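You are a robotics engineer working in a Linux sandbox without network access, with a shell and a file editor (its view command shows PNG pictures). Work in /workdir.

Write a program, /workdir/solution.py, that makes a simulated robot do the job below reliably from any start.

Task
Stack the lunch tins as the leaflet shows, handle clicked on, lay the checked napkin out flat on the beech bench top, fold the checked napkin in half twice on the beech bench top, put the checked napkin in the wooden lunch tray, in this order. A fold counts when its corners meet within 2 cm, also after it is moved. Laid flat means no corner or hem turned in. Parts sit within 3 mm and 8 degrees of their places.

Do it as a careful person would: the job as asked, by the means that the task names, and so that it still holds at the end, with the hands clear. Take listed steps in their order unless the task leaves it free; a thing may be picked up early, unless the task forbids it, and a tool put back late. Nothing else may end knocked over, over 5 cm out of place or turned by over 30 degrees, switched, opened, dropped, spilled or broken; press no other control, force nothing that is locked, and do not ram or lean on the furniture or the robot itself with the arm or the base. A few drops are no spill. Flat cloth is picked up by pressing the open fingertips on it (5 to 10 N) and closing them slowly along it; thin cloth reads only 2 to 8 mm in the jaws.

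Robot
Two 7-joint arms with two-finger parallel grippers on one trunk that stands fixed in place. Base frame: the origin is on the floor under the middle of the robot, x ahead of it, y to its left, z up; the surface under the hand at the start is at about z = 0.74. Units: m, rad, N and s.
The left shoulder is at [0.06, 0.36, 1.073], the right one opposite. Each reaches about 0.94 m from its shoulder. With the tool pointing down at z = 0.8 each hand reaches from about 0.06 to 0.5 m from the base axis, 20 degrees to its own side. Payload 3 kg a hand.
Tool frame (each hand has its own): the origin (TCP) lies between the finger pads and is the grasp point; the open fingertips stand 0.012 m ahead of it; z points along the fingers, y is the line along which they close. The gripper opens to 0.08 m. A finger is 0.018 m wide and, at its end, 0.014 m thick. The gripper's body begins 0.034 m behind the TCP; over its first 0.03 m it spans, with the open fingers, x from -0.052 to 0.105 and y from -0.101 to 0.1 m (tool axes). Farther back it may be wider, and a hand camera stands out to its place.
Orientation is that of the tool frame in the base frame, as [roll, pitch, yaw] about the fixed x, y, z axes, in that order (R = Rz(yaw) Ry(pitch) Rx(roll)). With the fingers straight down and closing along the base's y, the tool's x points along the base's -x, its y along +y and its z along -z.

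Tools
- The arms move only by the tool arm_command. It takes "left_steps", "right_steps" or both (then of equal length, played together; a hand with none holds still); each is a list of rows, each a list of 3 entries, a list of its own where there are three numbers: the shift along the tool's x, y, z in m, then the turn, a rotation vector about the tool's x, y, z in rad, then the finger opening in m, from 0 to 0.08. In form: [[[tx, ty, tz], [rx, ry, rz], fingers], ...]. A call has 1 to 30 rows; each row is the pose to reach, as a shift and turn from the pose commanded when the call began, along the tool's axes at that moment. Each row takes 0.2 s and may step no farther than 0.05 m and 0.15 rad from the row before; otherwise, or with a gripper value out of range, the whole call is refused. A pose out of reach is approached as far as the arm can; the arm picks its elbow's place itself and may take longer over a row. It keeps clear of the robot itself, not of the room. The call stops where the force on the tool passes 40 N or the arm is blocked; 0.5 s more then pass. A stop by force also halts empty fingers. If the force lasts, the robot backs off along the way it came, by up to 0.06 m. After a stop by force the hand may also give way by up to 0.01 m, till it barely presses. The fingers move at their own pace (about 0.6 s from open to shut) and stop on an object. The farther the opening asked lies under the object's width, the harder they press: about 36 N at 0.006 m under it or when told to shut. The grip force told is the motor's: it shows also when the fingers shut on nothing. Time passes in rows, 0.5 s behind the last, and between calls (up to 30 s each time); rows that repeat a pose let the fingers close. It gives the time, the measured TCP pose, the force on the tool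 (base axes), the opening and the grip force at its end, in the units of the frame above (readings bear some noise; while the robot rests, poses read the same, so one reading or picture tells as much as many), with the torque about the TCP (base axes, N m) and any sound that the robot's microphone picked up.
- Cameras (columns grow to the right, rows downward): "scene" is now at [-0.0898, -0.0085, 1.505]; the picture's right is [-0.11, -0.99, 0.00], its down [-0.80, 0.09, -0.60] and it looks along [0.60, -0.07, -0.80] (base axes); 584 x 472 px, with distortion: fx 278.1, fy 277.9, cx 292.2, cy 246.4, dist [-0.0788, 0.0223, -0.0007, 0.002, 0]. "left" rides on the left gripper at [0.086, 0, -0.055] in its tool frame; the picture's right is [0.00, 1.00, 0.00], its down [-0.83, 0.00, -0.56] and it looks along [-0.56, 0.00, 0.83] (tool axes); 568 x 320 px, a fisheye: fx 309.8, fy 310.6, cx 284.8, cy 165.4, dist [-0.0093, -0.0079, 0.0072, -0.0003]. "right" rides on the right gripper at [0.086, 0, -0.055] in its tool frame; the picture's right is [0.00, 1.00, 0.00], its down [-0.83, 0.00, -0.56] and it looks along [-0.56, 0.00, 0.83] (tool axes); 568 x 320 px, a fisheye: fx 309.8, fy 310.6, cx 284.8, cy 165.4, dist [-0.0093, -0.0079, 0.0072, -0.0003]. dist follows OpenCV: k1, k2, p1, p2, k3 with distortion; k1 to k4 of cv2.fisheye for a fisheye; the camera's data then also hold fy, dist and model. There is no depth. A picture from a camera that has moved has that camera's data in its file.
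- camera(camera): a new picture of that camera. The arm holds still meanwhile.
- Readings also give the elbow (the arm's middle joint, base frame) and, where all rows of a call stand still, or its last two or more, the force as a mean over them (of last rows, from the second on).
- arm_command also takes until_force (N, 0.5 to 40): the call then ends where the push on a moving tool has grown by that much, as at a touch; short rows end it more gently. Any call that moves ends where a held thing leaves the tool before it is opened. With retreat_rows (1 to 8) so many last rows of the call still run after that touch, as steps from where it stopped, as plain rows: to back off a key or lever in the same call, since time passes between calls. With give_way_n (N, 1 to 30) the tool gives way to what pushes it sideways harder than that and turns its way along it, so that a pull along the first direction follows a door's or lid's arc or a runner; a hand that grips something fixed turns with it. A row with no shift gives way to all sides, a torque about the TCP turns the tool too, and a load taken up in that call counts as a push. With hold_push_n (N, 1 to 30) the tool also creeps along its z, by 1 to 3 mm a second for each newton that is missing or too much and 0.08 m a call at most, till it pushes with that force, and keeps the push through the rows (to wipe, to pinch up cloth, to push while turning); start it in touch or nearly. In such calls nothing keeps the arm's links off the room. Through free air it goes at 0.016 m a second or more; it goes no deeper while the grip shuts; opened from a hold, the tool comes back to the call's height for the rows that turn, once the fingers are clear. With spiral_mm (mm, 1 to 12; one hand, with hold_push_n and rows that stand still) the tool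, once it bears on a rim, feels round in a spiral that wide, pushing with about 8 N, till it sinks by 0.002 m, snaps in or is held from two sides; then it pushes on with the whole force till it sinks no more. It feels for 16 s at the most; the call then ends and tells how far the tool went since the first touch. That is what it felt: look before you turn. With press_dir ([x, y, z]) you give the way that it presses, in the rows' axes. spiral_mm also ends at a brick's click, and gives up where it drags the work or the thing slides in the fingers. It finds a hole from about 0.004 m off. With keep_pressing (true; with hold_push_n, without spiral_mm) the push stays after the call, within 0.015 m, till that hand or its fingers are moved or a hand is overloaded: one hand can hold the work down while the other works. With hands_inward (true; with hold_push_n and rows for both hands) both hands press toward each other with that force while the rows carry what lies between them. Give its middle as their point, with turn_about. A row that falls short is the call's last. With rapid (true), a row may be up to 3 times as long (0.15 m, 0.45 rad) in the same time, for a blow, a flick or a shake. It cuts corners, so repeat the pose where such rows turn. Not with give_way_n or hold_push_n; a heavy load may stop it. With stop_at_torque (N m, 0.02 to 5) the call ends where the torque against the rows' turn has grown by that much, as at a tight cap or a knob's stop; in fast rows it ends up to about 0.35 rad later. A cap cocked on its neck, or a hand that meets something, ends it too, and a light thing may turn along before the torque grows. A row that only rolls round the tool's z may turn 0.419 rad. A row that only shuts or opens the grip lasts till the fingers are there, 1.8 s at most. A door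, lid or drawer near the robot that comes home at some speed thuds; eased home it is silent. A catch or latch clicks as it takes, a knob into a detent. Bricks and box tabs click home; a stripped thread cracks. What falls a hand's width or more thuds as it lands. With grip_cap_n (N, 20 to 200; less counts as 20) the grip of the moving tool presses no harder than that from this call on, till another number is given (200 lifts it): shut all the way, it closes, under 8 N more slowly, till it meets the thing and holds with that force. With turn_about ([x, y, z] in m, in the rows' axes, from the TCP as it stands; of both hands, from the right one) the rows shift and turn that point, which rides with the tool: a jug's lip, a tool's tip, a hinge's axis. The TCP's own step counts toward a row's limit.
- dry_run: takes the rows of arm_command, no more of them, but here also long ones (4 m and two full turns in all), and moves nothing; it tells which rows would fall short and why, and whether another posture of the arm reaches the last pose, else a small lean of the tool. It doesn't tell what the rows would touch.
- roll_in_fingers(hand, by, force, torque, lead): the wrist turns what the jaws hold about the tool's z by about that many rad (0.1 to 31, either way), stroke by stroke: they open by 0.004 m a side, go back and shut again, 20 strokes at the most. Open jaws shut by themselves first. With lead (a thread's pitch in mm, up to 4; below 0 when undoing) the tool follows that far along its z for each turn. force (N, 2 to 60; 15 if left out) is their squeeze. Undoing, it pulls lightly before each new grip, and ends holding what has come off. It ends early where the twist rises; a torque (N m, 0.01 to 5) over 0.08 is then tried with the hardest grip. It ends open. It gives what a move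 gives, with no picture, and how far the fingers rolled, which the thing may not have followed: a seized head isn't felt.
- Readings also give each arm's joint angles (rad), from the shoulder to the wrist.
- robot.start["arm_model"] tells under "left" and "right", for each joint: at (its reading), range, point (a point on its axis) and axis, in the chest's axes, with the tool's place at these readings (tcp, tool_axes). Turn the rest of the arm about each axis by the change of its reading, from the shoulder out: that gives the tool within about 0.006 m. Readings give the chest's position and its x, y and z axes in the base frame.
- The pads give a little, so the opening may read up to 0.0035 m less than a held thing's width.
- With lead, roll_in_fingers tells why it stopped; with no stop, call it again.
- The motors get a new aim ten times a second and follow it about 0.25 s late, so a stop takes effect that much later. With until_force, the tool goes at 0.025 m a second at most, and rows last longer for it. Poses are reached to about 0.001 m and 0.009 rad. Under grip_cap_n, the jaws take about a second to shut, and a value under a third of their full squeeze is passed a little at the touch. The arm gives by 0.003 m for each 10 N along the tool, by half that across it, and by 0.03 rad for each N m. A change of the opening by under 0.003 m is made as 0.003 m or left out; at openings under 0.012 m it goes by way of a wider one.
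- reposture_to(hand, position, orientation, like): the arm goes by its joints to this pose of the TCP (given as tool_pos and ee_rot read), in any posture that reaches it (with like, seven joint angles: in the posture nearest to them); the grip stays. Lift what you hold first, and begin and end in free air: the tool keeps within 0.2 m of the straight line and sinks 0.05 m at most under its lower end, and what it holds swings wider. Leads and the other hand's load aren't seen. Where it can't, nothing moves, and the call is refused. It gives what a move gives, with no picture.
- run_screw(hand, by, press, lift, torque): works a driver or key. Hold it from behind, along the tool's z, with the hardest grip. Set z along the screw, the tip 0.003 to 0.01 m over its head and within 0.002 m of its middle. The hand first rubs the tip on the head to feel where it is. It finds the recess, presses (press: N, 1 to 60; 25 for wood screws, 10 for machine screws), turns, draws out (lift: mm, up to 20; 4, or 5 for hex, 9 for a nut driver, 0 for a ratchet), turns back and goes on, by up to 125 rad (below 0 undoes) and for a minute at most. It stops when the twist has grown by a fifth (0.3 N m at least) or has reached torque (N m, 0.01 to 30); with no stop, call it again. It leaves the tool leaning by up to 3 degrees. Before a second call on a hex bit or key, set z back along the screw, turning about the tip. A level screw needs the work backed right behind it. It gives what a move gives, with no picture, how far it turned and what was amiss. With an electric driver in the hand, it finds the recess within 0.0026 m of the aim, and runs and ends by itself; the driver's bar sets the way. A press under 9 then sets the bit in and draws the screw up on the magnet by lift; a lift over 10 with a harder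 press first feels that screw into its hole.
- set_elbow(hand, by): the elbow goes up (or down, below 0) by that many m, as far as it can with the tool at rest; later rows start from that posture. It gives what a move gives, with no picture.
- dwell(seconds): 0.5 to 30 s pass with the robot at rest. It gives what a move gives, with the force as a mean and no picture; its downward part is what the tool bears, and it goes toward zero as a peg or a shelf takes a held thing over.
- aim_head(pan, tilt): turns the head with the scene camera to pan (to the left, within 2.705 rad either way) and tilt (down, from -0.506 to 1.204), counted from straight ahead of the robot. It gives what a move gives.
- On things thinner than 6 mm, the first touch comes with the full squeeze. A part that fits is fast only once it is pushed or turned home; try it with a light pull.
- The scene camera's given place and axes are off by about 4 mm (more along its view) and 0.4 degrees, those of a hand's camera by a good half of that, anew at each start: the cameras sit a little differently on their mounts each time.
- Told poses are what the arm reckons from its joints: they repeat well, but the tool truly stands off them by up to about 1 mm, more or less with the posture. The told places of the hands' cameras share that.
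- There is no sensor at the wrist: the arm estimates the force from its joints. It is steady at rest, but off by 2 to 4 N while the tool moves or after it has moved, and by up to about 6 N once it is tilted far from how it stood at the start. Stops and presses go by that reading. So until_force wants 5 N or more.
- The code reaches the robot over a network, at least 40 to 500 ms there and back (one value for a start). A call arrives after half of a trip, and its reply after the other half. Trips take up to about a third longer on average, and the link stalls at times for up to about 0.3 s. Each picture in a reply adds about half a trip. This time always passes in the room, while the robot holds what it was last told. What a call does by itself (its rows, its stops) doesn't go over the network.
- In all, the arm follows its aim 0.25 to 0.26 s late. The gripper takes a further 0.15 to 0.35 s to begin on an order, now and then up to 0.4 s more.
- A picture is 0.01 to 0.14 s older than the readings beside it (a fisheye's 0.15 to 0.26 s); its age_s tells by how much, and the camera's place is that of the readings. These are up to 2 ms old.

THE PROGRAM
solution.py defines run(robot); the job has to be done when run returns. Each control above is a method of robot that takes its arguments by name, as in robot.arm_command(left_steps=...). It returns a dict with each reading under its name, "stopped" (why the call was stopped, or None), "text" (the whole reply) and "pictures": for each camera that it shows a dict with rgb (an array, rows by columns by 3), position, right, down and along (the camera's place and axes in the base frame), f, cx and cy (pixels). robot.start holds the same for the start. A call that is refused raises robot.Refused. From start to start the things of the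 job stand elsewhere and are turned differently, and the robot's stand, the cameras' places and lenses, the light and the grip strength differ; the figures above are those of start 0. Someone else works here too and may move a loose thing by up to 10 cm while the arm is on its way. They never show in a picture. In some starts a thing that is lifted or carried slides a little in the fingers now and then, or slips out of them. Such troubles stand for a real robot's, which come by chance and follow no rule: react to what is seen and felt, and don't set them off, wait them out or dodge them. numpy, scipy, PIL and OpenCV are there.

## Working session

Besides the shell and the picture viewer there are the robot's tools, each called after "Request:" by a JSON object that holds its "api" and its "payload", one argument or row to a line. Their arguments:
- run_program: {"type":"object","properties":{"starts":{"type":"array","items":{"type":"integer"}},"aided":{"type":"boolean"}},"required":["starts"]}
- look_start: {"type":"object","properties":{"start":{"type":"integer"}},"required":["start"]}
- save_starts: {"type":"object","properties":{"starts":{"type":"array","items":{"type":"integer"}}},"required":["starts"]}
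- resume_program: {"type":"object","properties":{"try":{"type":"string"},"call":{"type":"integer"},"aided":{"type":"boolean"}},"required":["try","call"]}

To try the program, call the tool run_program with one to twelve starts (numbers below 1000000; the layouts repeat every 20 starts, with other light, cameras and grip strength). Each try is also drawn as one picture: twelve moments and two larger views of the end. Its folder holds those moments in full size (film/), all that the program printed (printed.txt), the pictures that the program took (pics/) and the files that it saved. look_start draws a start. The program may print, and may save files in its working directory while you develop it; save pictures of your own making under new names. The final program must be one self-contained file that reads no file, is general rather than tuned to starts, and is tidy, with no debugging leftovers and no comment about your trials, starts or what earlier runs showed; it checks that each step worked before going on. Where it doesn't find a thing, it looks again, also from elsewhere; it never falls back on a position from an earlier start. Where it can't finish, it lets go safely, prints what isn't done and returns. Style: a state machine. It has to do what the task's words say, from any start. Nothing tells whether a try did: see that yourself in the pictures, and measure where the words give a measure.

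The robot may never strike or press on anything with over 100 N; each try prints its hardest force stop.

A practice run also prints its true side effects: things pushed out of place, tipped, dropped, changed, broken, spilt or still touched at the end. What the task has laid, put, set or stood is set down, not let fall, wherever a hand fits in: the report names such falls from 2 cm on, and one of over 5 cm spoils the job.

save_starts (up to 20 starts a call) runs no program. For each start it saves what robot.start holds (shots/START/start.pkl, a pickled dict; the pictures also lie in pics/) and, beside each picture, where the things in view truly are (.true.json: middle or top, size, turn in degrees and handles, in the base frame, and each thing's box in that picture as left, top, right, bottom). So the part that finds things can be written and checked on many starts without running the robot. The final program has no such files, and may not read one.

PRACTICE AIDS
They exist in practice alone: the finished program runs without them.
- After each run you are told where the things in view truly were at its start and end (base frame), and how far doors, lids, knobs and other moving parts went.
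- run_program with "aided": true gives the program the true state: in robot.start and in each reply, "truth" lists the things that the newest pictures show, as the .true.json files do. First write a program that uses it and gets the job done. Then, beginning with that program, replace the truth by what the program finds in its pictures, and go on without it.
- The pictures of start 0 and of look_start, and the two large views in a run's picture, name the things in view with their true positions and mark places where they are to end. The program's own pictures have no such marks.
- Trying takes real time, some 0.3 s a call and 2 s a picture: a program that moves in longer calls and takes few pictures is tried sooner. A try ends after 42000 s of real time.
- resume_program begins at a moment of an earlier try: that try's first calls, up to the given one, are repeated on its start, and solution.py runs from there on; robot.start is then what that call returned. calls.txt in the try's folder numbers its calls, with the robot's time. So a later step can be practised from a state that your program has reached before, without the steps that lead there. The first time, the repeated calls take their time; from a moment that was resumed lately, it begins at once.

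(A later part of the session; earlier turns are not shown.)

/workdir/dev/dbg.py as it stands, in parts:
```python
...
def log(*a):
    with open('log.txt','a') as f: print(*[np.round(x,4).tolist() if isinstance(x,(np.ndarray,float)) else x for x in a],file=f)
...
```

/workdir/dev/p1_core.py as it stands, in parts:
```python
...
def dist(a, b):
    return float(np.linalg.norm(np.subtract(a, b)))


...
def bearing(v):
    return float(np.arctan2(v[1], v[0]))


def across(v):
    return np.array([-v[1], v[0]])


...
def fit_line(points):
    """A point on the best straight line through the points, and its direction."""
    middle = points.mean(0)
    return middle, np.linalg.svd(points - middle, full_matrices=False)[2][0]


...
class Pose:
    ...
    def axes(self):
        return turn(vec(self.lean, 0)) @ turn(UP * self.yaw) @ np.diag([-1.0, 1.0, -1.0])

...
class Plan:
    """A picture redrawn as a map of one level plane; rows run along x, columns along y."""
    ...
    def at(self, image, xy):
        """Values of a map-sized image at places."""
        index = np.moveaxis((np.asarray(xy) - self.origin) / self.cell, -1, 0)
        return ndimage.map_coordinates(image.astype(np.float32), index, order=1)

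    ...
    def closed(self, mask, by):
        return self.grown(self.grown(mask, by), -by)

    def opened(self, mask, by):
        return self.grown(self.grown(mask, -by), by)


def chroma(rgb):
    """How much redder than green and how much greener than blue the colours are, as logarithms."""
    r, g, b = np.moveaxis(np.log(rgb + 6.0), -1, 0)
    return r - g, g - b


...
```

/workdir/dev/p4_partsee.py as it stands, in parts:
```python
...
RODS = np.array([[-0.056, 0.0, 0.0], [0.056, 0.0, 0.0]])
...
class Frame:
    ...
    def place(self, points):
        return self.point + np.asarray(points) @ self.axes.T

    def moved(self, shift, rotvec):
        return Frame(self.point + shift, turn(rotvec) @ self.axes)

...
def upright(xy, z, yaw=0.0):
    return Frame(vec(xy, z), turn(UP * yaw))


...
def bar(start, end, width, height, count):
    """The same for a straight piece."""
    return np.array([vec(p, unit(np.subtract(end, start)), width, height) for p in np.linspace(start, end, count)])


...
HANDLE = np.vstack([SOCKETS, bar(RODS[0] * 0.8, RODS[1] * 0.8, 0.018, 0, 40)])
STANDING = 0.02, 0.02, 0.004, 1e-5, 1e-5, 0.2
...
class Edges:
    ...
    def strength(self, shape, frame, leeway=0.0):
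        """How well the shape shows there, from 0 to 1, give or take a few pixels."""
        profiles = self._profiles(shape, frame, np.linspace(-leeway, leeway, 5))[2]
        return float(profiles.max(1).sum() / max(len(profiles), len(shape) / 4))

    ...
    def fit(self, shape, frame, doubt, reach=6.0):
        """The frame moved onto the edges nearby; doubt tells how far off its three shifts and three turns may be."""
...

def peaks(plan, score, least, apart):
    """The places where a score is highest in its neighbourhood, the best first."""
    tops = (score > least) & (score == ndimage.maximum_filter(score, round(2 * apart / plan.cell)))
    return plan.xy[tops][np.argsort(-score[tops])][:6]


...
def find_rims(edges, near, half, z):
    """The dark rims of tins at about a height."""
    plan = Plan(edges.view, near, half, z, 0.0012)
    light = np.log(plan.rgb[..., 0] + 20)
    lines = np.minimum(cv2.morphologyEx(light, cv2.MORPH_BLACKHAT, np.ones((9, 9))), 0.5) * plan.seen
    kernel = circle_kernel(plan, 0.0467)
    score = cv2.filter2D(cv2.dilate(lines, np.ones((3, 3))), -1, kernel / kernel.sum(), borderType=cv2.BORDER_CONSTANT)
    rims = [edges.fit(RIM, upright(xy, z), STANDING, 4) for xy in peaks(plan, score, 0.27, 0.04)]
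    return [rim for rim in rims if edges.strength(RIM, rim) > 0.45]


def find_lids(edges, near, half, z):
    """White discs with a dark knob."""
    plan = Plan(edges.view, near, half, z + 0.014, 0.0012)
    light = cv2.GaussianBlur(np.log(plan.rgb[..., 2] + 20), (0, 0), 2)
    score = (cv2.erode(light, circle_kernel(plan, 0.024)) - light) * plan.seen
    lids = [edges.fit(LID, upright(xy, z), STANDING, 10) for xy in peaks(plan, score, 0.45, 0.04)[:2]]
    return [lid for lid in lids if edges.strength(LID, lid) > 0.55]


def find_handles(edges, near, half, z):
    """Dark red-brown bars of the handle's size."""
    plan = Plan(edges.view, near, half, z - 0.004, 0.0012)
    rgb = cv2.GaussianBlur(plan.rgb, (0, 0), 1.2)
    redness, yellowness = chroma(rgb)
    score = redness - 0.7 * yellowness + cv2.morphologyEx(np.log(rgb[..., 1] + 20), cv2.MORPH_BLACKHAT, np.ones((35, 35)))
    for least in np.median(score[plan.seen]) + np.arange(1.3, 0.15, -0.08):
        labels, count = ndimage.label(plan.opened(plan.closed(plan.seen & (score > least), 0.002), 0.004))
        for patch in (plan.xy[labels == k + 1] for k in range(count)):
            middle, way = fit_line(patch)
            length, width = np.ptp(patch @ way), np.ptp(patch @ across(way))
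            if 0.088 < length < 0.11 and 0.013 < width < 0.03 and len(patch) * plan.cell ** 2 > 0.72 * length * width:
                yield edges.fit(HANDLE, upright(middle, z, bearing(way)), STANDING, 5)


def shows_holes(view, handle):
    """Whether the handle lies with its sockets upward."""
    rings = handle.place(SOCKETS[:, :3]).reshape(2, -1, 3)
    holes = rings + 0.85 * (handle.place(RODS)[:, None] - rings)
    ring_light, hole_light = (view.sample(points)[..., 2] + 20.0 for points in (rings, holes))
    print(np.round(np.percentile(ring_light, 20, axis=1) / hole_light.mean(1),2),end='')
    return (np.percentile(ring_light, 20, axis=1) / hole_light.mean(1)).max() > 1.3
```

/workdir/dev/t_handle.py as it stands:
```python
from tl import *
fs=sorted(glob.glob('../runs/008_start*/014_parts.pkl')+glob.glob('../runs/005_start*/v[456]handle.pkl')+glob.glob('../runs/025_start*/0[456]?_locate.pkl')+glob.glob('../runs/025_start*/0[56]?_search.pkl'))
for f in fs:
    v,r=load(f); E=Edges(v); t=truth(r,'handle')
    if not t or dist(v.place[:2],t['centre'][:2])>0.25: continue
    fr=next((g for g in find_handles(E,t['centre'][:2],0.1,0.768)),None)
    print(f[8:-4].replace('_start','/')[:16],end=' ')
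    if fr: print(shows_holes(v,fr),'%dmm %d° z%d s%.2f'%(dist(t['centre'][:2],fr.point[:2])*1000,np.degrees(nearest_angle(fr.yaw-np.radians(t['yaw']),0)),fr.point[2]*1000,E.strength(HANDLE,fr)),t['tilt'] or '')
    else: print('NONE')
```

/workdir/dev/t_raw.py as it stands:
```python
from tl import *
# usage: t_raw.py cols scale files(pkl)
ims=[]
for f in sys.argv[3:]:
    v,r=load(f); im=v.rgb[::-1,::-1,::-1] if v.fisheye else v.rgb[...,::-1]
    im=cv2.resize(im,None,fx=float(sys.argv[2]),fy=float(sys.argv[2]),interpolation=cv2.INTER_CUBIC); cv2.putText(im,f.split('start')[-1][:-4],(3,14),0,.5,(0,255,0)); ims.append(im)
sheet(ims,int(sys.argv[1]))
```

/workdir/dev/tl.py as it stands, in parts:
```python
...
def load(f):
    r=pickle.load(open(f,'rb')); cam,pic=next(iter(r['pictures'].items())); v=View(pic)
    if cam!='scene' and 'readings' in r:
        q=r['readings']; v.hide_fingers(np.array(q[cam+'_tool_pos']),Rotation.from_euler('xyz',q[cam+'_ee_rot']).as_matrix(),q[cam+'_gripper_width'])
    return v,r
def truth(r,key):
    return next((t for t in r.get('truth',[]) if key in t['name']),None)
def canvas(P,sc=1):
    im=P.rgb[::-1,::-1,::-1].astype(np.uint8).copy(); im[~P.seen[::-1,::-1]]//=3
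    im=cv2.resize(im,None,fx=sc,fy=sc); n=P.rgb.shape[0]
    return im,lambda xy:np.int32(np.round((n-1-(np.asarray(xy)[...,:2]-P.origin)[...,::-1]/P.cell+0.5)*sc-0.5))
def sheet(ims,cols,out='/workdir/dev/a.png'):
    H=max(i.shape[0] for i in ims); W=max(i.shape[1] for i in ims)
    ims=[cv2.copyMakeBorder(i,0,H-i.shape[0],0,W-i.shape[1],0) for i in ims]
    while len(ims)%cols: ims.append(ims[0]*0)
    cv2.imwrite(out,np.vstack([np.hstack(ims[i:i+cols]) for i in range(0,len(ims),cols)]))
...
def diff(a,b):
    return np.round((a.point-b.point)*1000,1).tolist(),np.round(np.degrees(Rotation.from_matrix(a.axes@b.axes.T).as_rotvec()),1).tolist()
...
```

```bash
cd /workdir && grep -A2 -B3 "\[64 t=158" runs/023_start3/log.txt | cut -c1-110; grep -A2 -B3 "\[57 t=148" runs/021_start6/log.txt | cut -c1-110; for s in 1 2 3 5 7 8 10 11 12 16 17 18; do echo -n "$s: "; sed '/FOLD1/,$d' runs/023_start$s/log.txt | grep -E "flatten open|TROUBLE|flat\?" | sed -e 's/.*t=\([0-9]*\)\..*open \([0-9.]*\) top 0.\([0-9]*\).*/|\1s \2^\3/' -e 's/flat? [0-9.]* \([-0-9.]\{3,4\}\)[0-9]* \([0-9.]\{5\}\)[0-9]* /m\1 l\2 h/' -e 's/m0.0 l0.352 //' | cut -c1-40 | tr '\n' ' '; echo; done
```

```text
    refine left [-4.0454, 8.0858] 0.9093
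   [61 t=149.9] close_look open 0.96 top 0.751 [[746,-281,2],[402,-281,0],[407,71,0],[750,55,6]]
    refine right [-0.829, 2.3339] 0.9636
   [64 t=158] press [('l', 13.3, 13.5, 1), ('r', 14.3, 13.4, 2)]
   [64 t=157.7] stopped in row 8 (right hand): the force on the tool passed its limit at 56 N (the reading
  w [0.002, 0.0024]
   [47 t=119] press [('l', 2.1, 13.7, 13), ('r', 2.1, 13.2, 8)]
   [54 t=139.3] flatten open 0.97 top 0.756 [[408,-240,0],[420,107,3],[736,99,0],[756,-245,1]]
flat? 0.9813 0.7356 0.0102 4
   [57 t=148] press [('l', 18.7, 13.7, 0), ('r', 29.1, 13.0, 0)]
   [57 t=147.8] stopped in row 7 (right hand): the force on the tool passed its limit at 86 N (the reading
   [65 t=166.6] flatten open 0.98 top 0.751 [[397,-237,0],[381,111,5],[719,128,0],[742,-225,0]]
1: |16s 0.20^825 h0 |83s 0.97^756 flat? 1.0116 0.8551 0.01 4 
2: |16s 0.19^818 h0 TROUBLE the napkin's far end was not cau |53s 0.20^812 h0 |123s 0.59^776 h1 TROUBLE the napkin's far end was not cau |160s 0.23^807 h0 |236s 0.65^773 h1 |268s 0.97^751 m0.89 l0.008 h4 
3: |16s 0.20^825 h0 |109s 0.91^758 m0.08 l0.009 h2 |144s 0.96^751 m0.61 l0.007 h4 |183s 0.98^754 m0.77 l0.011 h4 
5: |18s 0.20^825 h0 |88s 0.97^754 m0.91 l0.011 h4 
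7: |17s 0.20^825 h0 |87s 0.46^772 h0 |162s 0.89^774 h2 |194s 0.98^756 m0.89 l0.006 h4 
8: |17s 0.20^825 h0 |96s 0.98^754 m0.82 l0.011 h4 
10: |14s 0.20^825 h0 |79s 0.97^751 m0.88 l0.007 h4 
11: |15s 0.20^825 h0 TROUBLE stopped in row 11 (right hand):  |66s 0.40^784 h0 TROUBLE the napkin's far end was not cau |109s 0.20^799 h0 |200s 0.92^762 m0.01 l0.047 h2 |233s 0.95^759 m0.37 l0.027 h2 |264s 0.97^759 m0.69 l0.027 h2 
12: |18s 0.17^821 h0 |88s 0.92^770 h4 |118s 0.97^757 m0.73 l0.009 h4 
16: |17s 0.18^829 h0 |86s 0.90^780 m0.06 l0.015 h2 |113s 0.96^758 m0.08 l0.015 h4 |133s 0.95^758 |135s 0.95^758 |136s 0.95^758 h1 |213s 0.92^769 m0.17 l0.008 h4 |240s 0.98^756 m0.95 l0.009 h4 
17: |19s 0.20^825 h0 |94s 0.96^752 m0.85 l0.010 h4 
18: |15s 0.20^825 h0 |85s 0.98^757 m0.66 l0.012 h4 
```

```bash
cd /workdir
python3 - <<'E'
import re
s=open('dev/p4_partsee.py').read()
a=s.index('def find_handles'); b=s.index('def shows_holes')
s=s[:a]+'''def find_handles(edges, near, half, z):
    """Dark red-brown bars of the handle's size, the clearest first."""
    plan = Plan(edges.view, near, half, z - 0.004, 0.0012)
    if not plan.seen.any():
        return []
    rgb = cv2.GaussianBlur(plan.rgb, (0, 0), 1.2)
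    redness, yellowness = chroma(rgb)
    tint = redness - 0.7 * yellowness
    darkness = cv2.morphologyEx(np.log(rgb[..., 1] + 20), cv2.MORPH_BLACKHAT, np.ones((35, 35)))
    bars = []
    for score, level in product((tint, tint + darkness), np.arange(0.1, 1.3, 0.07)):
        mask = plan.seen & (score > np.median(score[plan.seen]) + level)
        labels, count = ndimage.label(plan.opened(plan.closed(mask, 0.002), 0.004))
        for patch in (plan.xy[labels == k + 1] for k in range(count)):
            if 0.0012 < len(patch) * plan.cell ** 2 < 0.0036:
                middle, way = fit_line(patch)
                length, width = np.ptp(patch @ way), np.ptp(patch @ across(way))
                if 0.085 < length < 0.135 and width < 0.034 and len(patch) * plan.cell ** 2 > 0.7 * length * width:
                    bars.append(upright(middle, z, bearing(way)))
    bars = [max((bar.moved(bar.axes[:, 0] * shift, np.zeros(3)) for shift in np.arange(-0.012, 0.013, 0.002)),
                key=lambda frame: edges.strength(HANDLE, frame, 2.0)) for bar in bars]
    bars = sorted(bars, key=lambda bar: -edges.strength(HANDLE, bar, 2.0))
    apart = [bar for k, bar in enumerate(bars) if all(dist(bar.point, other.point) > 0.03 for other in bars[:k])]
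    return [edges.fit(HANDLE, bar, STANDING, 5) for bar in apart]


'''+s[b:]
open('dev/p4_partsee.py','w').write(s)
s=open('dev/t_handle.py').read().replace("next((g for g in find_handles(E,t['centre'][:2],0.1,0.768)),None)","next(iter(find_handles(E,t['centre'][:2],0.1,0.768)),None)")
open('dev/t_handle.py','w').write(s)
E
cd dev && python3 t_handle.py 2>&1 | cut -c1-100
```

```text
005/17/v4handle [8.42 3.19]True 3mm 0° z756 s0.70 10
005/17/v5handle [1.13 4.44]True 6mm -1° z762 s0.51 10
005/17/v6handle [0.94 4.76]True 8mm 0° z767 s0.42 10
005/4/v4handle [0.33 1.25]False 5mm 0° z764 s0.49 90
005/4/v5handle [0.5  1.01]False 9mm 0° z763 s0.46 90
005/4/v6handle [0.97 0.83]False 14mm 0° z769 s0.31 90
008/1/014_parts [0.67 0.74]False 102mm -88° z767 s0.20 
008/10/014_parts [5.93 5.17]True 1mm 0° z766 s0.75 
008/11/014_parts [3.3  2.98]True 4mm 0° z767 s0.67 
008/12/014_parts [4.64 5.19]True 2mm 0° z766 s0.71 
008/16/014_parts [3.46 3.81]True 1mm 0° z770 s0.69 
008/17/014_parts [6.87 5.25]True 3mm 0° z757 s0.71 10
008/2/014_parts [5.46 3.71]True 2mm 0° z769 s0.72 
008/4/014_parts [0.37 0.53]False 4mm 0° z761 s0.48 90
008/6/014_parts [3.38 2.6 ]True 0mm 0° z767 s0.67 
008/9/014_parts NONE
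025/1/051_search [1.78 2.18]True 3mm 0° z769 s0.66 
025/1/053_locate [4.4  6.27]True 3mm 0° z771 s0.65 
025/10/046_locat NONE
025/10/048_locat NONE
025/10/062_searc [1.33 2.57]True 1mm 0° z767 s0.65 
025/10/064_locat [7.11 8.31]True 2mm 0° z767 s0.72 
025/15/051_searc [1.86 2.88]True 1mm 0° z764 s0.71 
025/15/053_locat NONE
025/15/055_locat NONE
025/15/057_searc [1.77 2.71]True 0mm 0° z763 s0.71 
025/15/059_locat NONE
025/9/051_search [1.85 3.03]True 3mm 0° z764 s0.66 
025/9/053_locate [5.97 6.93]True 1mm 0° z766 s0.65 
```

```bash
cd /workdir/dev && cat > t_h2.py <<'E'
from tl import *
ims=[]
for f in ['008_start1/014_parts','008_start9/014_parts','025_start10/046_locate','025_start15/053_locate','025_start15/059_locate','008_start4/014_parts']:
    v,r=load('../runs/'+f+'.pkl'); t=truth(r,'handle')
    P=Plan(v,t['centre'][:2],0.11,0.764,0.0007); im,px=canvas(P); cv2.putText(im,f[:14],(3,12),0,.45,(0,255,0)); ims.append(im)
sheet(ims,3)
E
python3 t_h2.py
```

```text
(no output)
```

View /workdir/dev/a.png

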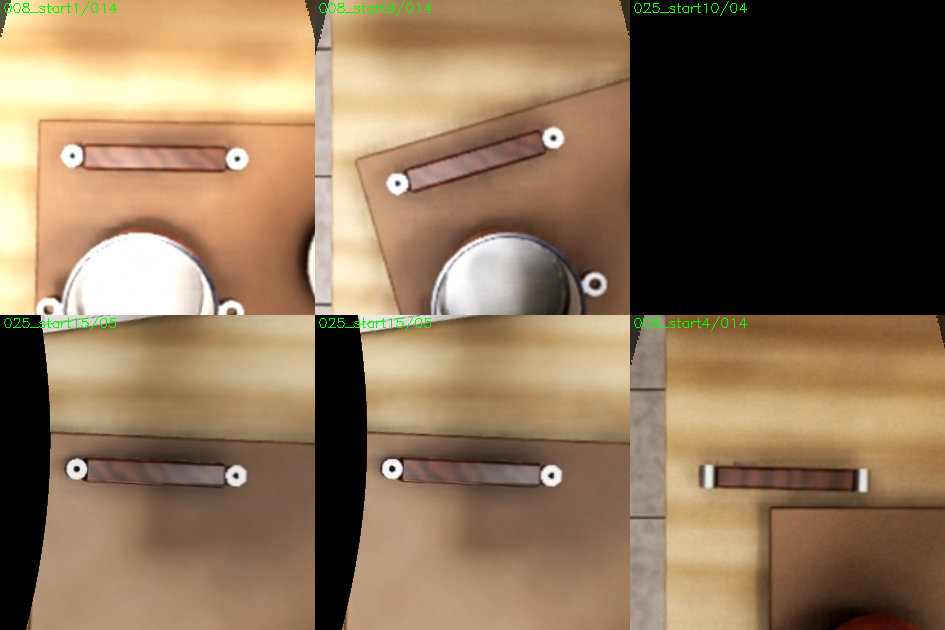

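```bash
cd /workdir && python3 - <<'E'
s=open('dev/p4_partsee.py').read()
a=s.index('def find_handles'); b=s.index('def shows_holes')
s=s[:a]+'''def find_handles(edges, near, half, z):
    """Pairs of bright sockets with a dark red bar between them, the clearest first."""
    plan = Plan(edges.view, near, half, z - 0.002, 0.0012)
    light = np.log(plan.rgb[..., 2] + 20)
    spots = cv2.GaussianBlur(cv2.morphologyEx(light, cv2.MORPH_TOPHAT, np.ones((19, 19))), (0, 0), 3.5) * plan.seen
    redness = chroma(plan.rgb)[0]
    handles = []
    for a, b in combinations(peaks(plan, spots, 0.2, 0.008, 120), 2):
        between = np.linspace(a, b, 14)[2:-2]
        if (0.102 < dist(a, b) < 0.122 and plan.at(redness, between).min() > 0.05
                and np.median(plan.at(light, between)) < plan.at(light - 0.3, np.linspace([a, b], [b, a], 29)[[0, 1]]).max(0).min()):
            handles.append(edges.fit(HANDLE, upright((a + b) / 2, z, bearing(b - a)), STANDING, 3))
    return sorted((h for h in handles if edges.strength(HANDLE, h) > 0.4), key=lambda h: -edges.strength(HANDLE, h))


'''+s[b:]
s=s.replace('''def peaks(plan, score, least, apart):''','''def peaks(plan, score, least, apart, most):''').replace("[np.argsort(-score[tops])][:6]","[np.argsort(-score[tops])][:most]").replace("peaks(plan, score, 0.27, 0.04)","peaks(plan, score, 0.27, 0.04, 6)").replace("peaks(plan, score, 0.45, 0.04)[:2]","peaks(plan, score, 0.45, 0.04, 2)")
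s=s.replace('''        if (0.102 < dist(a, b) < 0.122 and plan.at(redness, between).min() > 0.05
                and np.median(plan.at(light, between)) < plan.at(light - 0.3, np.linspace([a, b], [b, a], 29)[[0, 1]]).max(0).min()):
''','''        if (0.102 < dist(a, b) < 0.122 and plan.at(redness, between).min() > 0.05
                and np.median(plan.at(light, between)) < plan.at(brightest, [a, b]).min() - 0.35):
''').replace("    redness = chroma(plan.rgb)[0]\n    handles","    redness, brightest = chroma(plan.rgb)[0], cv2.dilate(light, np.ones((7, 7)))\n    handles")
open('dev/p4_partsee.py','w').write(s)
s=open('dev/t_handle.py').read().replace("fr=next(iter(find_handles(E,t['centre'][:2],0.1,0.768)),None)","L=find_handles(E,t['centre'][:2],0.4 if 'search' in f or 'parts' in f else 0.1,0.768); fr=L[0] if L else None").replace("t['tilt'] or '')","t['tilt'] or '',[round(E.strength(HANDLE,h),2) for h in L[1:]])")
open('dev/t_handle.py','w').write(s)
E
cd dev && time python3 t_handle.py 2>&1 | cut -c1-100
```

```text
005/17/v4handle NONE
005/17/v5handle NONE
005/17/v6handle NONE
005/4/v4handle NONE
005/4/v5handle [0.58 0.86]False 9mm 0° z764 s0.46 90 []
005/4/v6handle NONE
008/1/014_parts NONE
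008/10/014_parts NONE
008/11/014_parts [3.3  2.98]True 4mm 0° z767 s0.67  []
008/12/014_parts [4.63 5.18]True 2mm 0° z766 s0.71  []
008/16/014_parts [3.8  3.46]True 1mm 0° z770 s0.69  [0.47, 0.4]
008/17/014_parts NONE
008/2/014_parts [5.45 3.7 ]True 2mm 0° z769 s0.72  []
008/4/014_parts NONE
008/6/014_parts [3.38 2.6 ]True 0mm 0° z767 s0.67  []
008/9/014_parts [0.38 0.27]False 349mm 20° z765 s0.45  []
025/1/051_search [2.17 1.79]True 3mm 0° z769 s0.66  [0.49, 0.47]
025/1/053_locate [6.27 4.41]True 3mm 0° z771 s0.65  []
025/10/046_locat NONE
025/10/048_locat NONE
025/10/062_searc [2.64 1.36]True 1mm 0° z767 s0.66  [0.53]
025/10/064_locat [7.1  8.32]True 2mm 0° z767 s0.72  []
025/15/051_searc [2.9  1.86]True 1mm 0° z764 s0.71  [0.54]
025/15/053_locat [7.28 5.06]True 0mm 0° z763 s0.67  []
025/15/055_locat [7.9  4.89]True 0mm 0° z763 s0.67  []
025/15/057_searc [2.74 1.77]True 0mm 0° z763 s0.71  [0.56]
025/15/059_locat [6.5  5.79]True 0mm 0° z763 s0.68  []
025/9/051_search [3.04 1.85]True 3mm 0° z764 s0.66  [0.43]
025/9/053_locate [6.93 5.97]True 1mm 0° z766 s0.65  []
real	0m4.285s
user	0m4.230s
sys	0m0.304s
```

```bash
cd /workdir && python3 - <<'E'
s=open('dev/p4_partsee.py').read()
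a=s.index('def find_handles'); b=s.index('def shows_holes')
s=s[:a]+'''def find_handles(edges, near, half, z):
    """Dark red bars of the handle's size with bright ends, the clearest first."""
    plan = Plan(edges.view, near, half, z - 0.002, 0.0015)
    image, size = np.log(plan.rgb + 20), len(plan.rgb)
    brightest, redness = cv2.dilate(image[..., 2], np.ones((7, 7))), chroma(plan.rgb)[0]
    score, yaws = np.zeros((2, size, size), np.float32)
    for yaw in np.radians(np.arange(0, 180, 3)):
        warp = cv2.getRotationMatrix2D(((size - 1) / 2,) * 2, -np.degrees(yaw), 1)
        turned = cv2.warpAffine(image, warp, (size, size), borderMode=cv2.BORDER_REPLICATE)
        down, along = (np.linalg.norm(np.diff(turned, axis=k, append=0), axis=-1) for k in (0, 1))
        sides = cv2.blur(cv2.dilate(along / (along + 0.25), np.ones((1, 3))), (1, 60))
        ends = cv2.blur(cv2.dilate(down / (down + 0.25), np.ones((5, 1))), (7, 1))
        both = (np.minimum(np.roll(sides, 6, 1), np.roll(sides, -6, 1)) - 0.5 * sides
                + 0.5 * np.minimum(np.roll(ends, 34, 0), np.roll(ends, -34, 0)))
        both = cv2.warpAffine(np.float32(both), warp, (size, size), flags=cv2.WARP_INVERSE_MAP)
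        yaws[both > score], score = yaw, np.maximum(score, both)
    handles = []
    for xy in peaks(plan, score * plan.seen, 0.25, 0.02, 12):
        handle = edges.fit(HANDLE, upright(xy, z, plan.at(yaws, xy[None])[0]), STANDING, 4)
        ends, between = handle.place(RODS)[:, :2], np.linspace(*handle.place(RODS * 0.7)[:, :2], 10)
        if (edges.strength(HANDLE, handle) > 0.4 and plan.at(redness, between).min() > 0.05
                and np.median(plan.at(image[..., 2], between)) < plan.at(brightest, ends).min() - 0.25):
            handles.append(handle)
    return sorted(handles, key=lambda handle: -edges.strength(HANDLE, handle))


'''+s[b:]
open('dev/p4_partsee.py','w').write(s)
E
cd dev && time python3 t_handle.py 2>&1 | cut -c1-100
```

```text
005/17/v4handle [0.91 8.37]True 3mm 0° z760 s0.61 10 []
005/17/v5handle [4.48 1.12]True 6mm -1° z762 s0.51 10 []
005/17/v6handle [7.51 0.48]True 4mm 0° z761 s0.52 10 []
005/4/v4handle [0.51 0.66]False 5mm 0° z761 s0.49 90 []
005/4/v5handle [0.57 0.96]False 10mm 0° z764 s0.46 90 []
005/4/v6handle [1.11 1.08]False 7mm 0° z764 s0.43 90 []
008/1/014_parts [3.42 2.75]True 2mm 0° z771 s0.66  []
008/10/014_parts [5.93 5.16]True 1mm 0° z766 s0.75  []
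008/11/014_parts [3.3  2.98]True 4mm 0° z767 s0.67  []
008/12/014_parts [5.19 4.64]True 2mm 0° z766 s0.71  [0.61]
008/16/014_parts [3.81 3.46]True 1mm 0° z770 s0.69  []
008/17/014_parts [5.26 6.88]True 3mm 0° z757 s0.71 10 []
008/2/014_parts [5.46 3.71]True 2mm 0° z769 s0.72  [0.42]
008/4/014_parts [0.95 0.32]False 4mm -1° z765 s0.45 90 [0.42]
008/6/014_parts [3.38 2.6 ]True 0mm 0° z767 s0.67  []
008/9/014_parts [4.   3.22]True 3mm 0° z767 s0.69  [0.4]
025/1/051_search [1.78 2.17]True 3mm 0° z769 s0.66  [0.54, 0.48]
025/1/053_locate [4.4  6.27]True 3mm 0° z771 s0.65  []
025/10/046_locat NONE
025/10/048_locat NONE
025/10/062_searc [1.35 2.6 ]True 1mm 0° z767 s0.66  [0.62, 0.54, 0.53]
025/10/064_locat [7.09 8.31]True 2mm 0° z767 s0.72  []
025/15/051_searc [1.86 2.88]True 1mm 0° z764 s0.71  [0.54, 0.5]
025/15/053_locat [5.06 7.28]True 0mm 0° z763 s0.67  []
025/15/055_locat [4.88 7.9 ]True 0mm 0° z763 s0.67  []
025/15/057_searc [1.77 2.73]True 0mm 0° z763 s0.71  [0.51, 0.51]
025/15/059_locat [5.79 6.5 ]True 0mm 0° z763 s0.68  []
025/9/051_search [1.85 3.04]True 3mm 0° z764 s0.66  [0.43]
025/9/053_locate [5.97 6.93]True 1mm 0° z766 s0.65  []
real	0m31.749s
user	0m31.936s
sys	0m1.973s
```

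```bash
cd /workdir/dev && ls ../runs/025_start9/*.pkl | xargs -n1 basename | tr '\n' ' '; python3 t_raw.py 2 0.9 $(ls ../runs/025_start9/*in_hand.pkl); python3 -c "
import json,glob
for s in (4,17):
    for f in glob.glob('../shots/%d/pics/*scene*.true.json'%s):
        print([t for t in json.load(open(f))['things'] if 'handle' in t['name']])"
```

```text
003_run.pkl 005_search.pkl 007_locate.pkl 009_locate.pkl 014_in_hand.pkl 016_debug.pkl 021_locate.pkl 023_locate.pkl 028_in_hand.pkl 030_debug.pkl 035_locate.pkl 037_locate.pkl 042_in_hand.pkl 044_debug.pkl 049_add.pkl 051_search.pkl 053_locate.pkl 058_in_hand.pkl 060_debug.pkl 062_debug.pkl 067_run.pkl [{'name': 'wooden carrier handle', 'centre': [0.675, 0.388, 0.749], 'size': [0.126, 0.018, 0.016], 'yaw': 89.0, 'tilt': 90, 'foot_top_z': [0.74, 0.758], 'box': [133, 240, 167, 250]}]
[{'name': 'wooden carrier handle', 'centre': [0.71, 0.435, 0.759], 'size': [0.126, 0.018, 0.016], 'yaw': -6.0, 'tilt': 10, 'foot_top_z': [0.74, 0.779], 'box': [136, 220, 155, 245]}]
```

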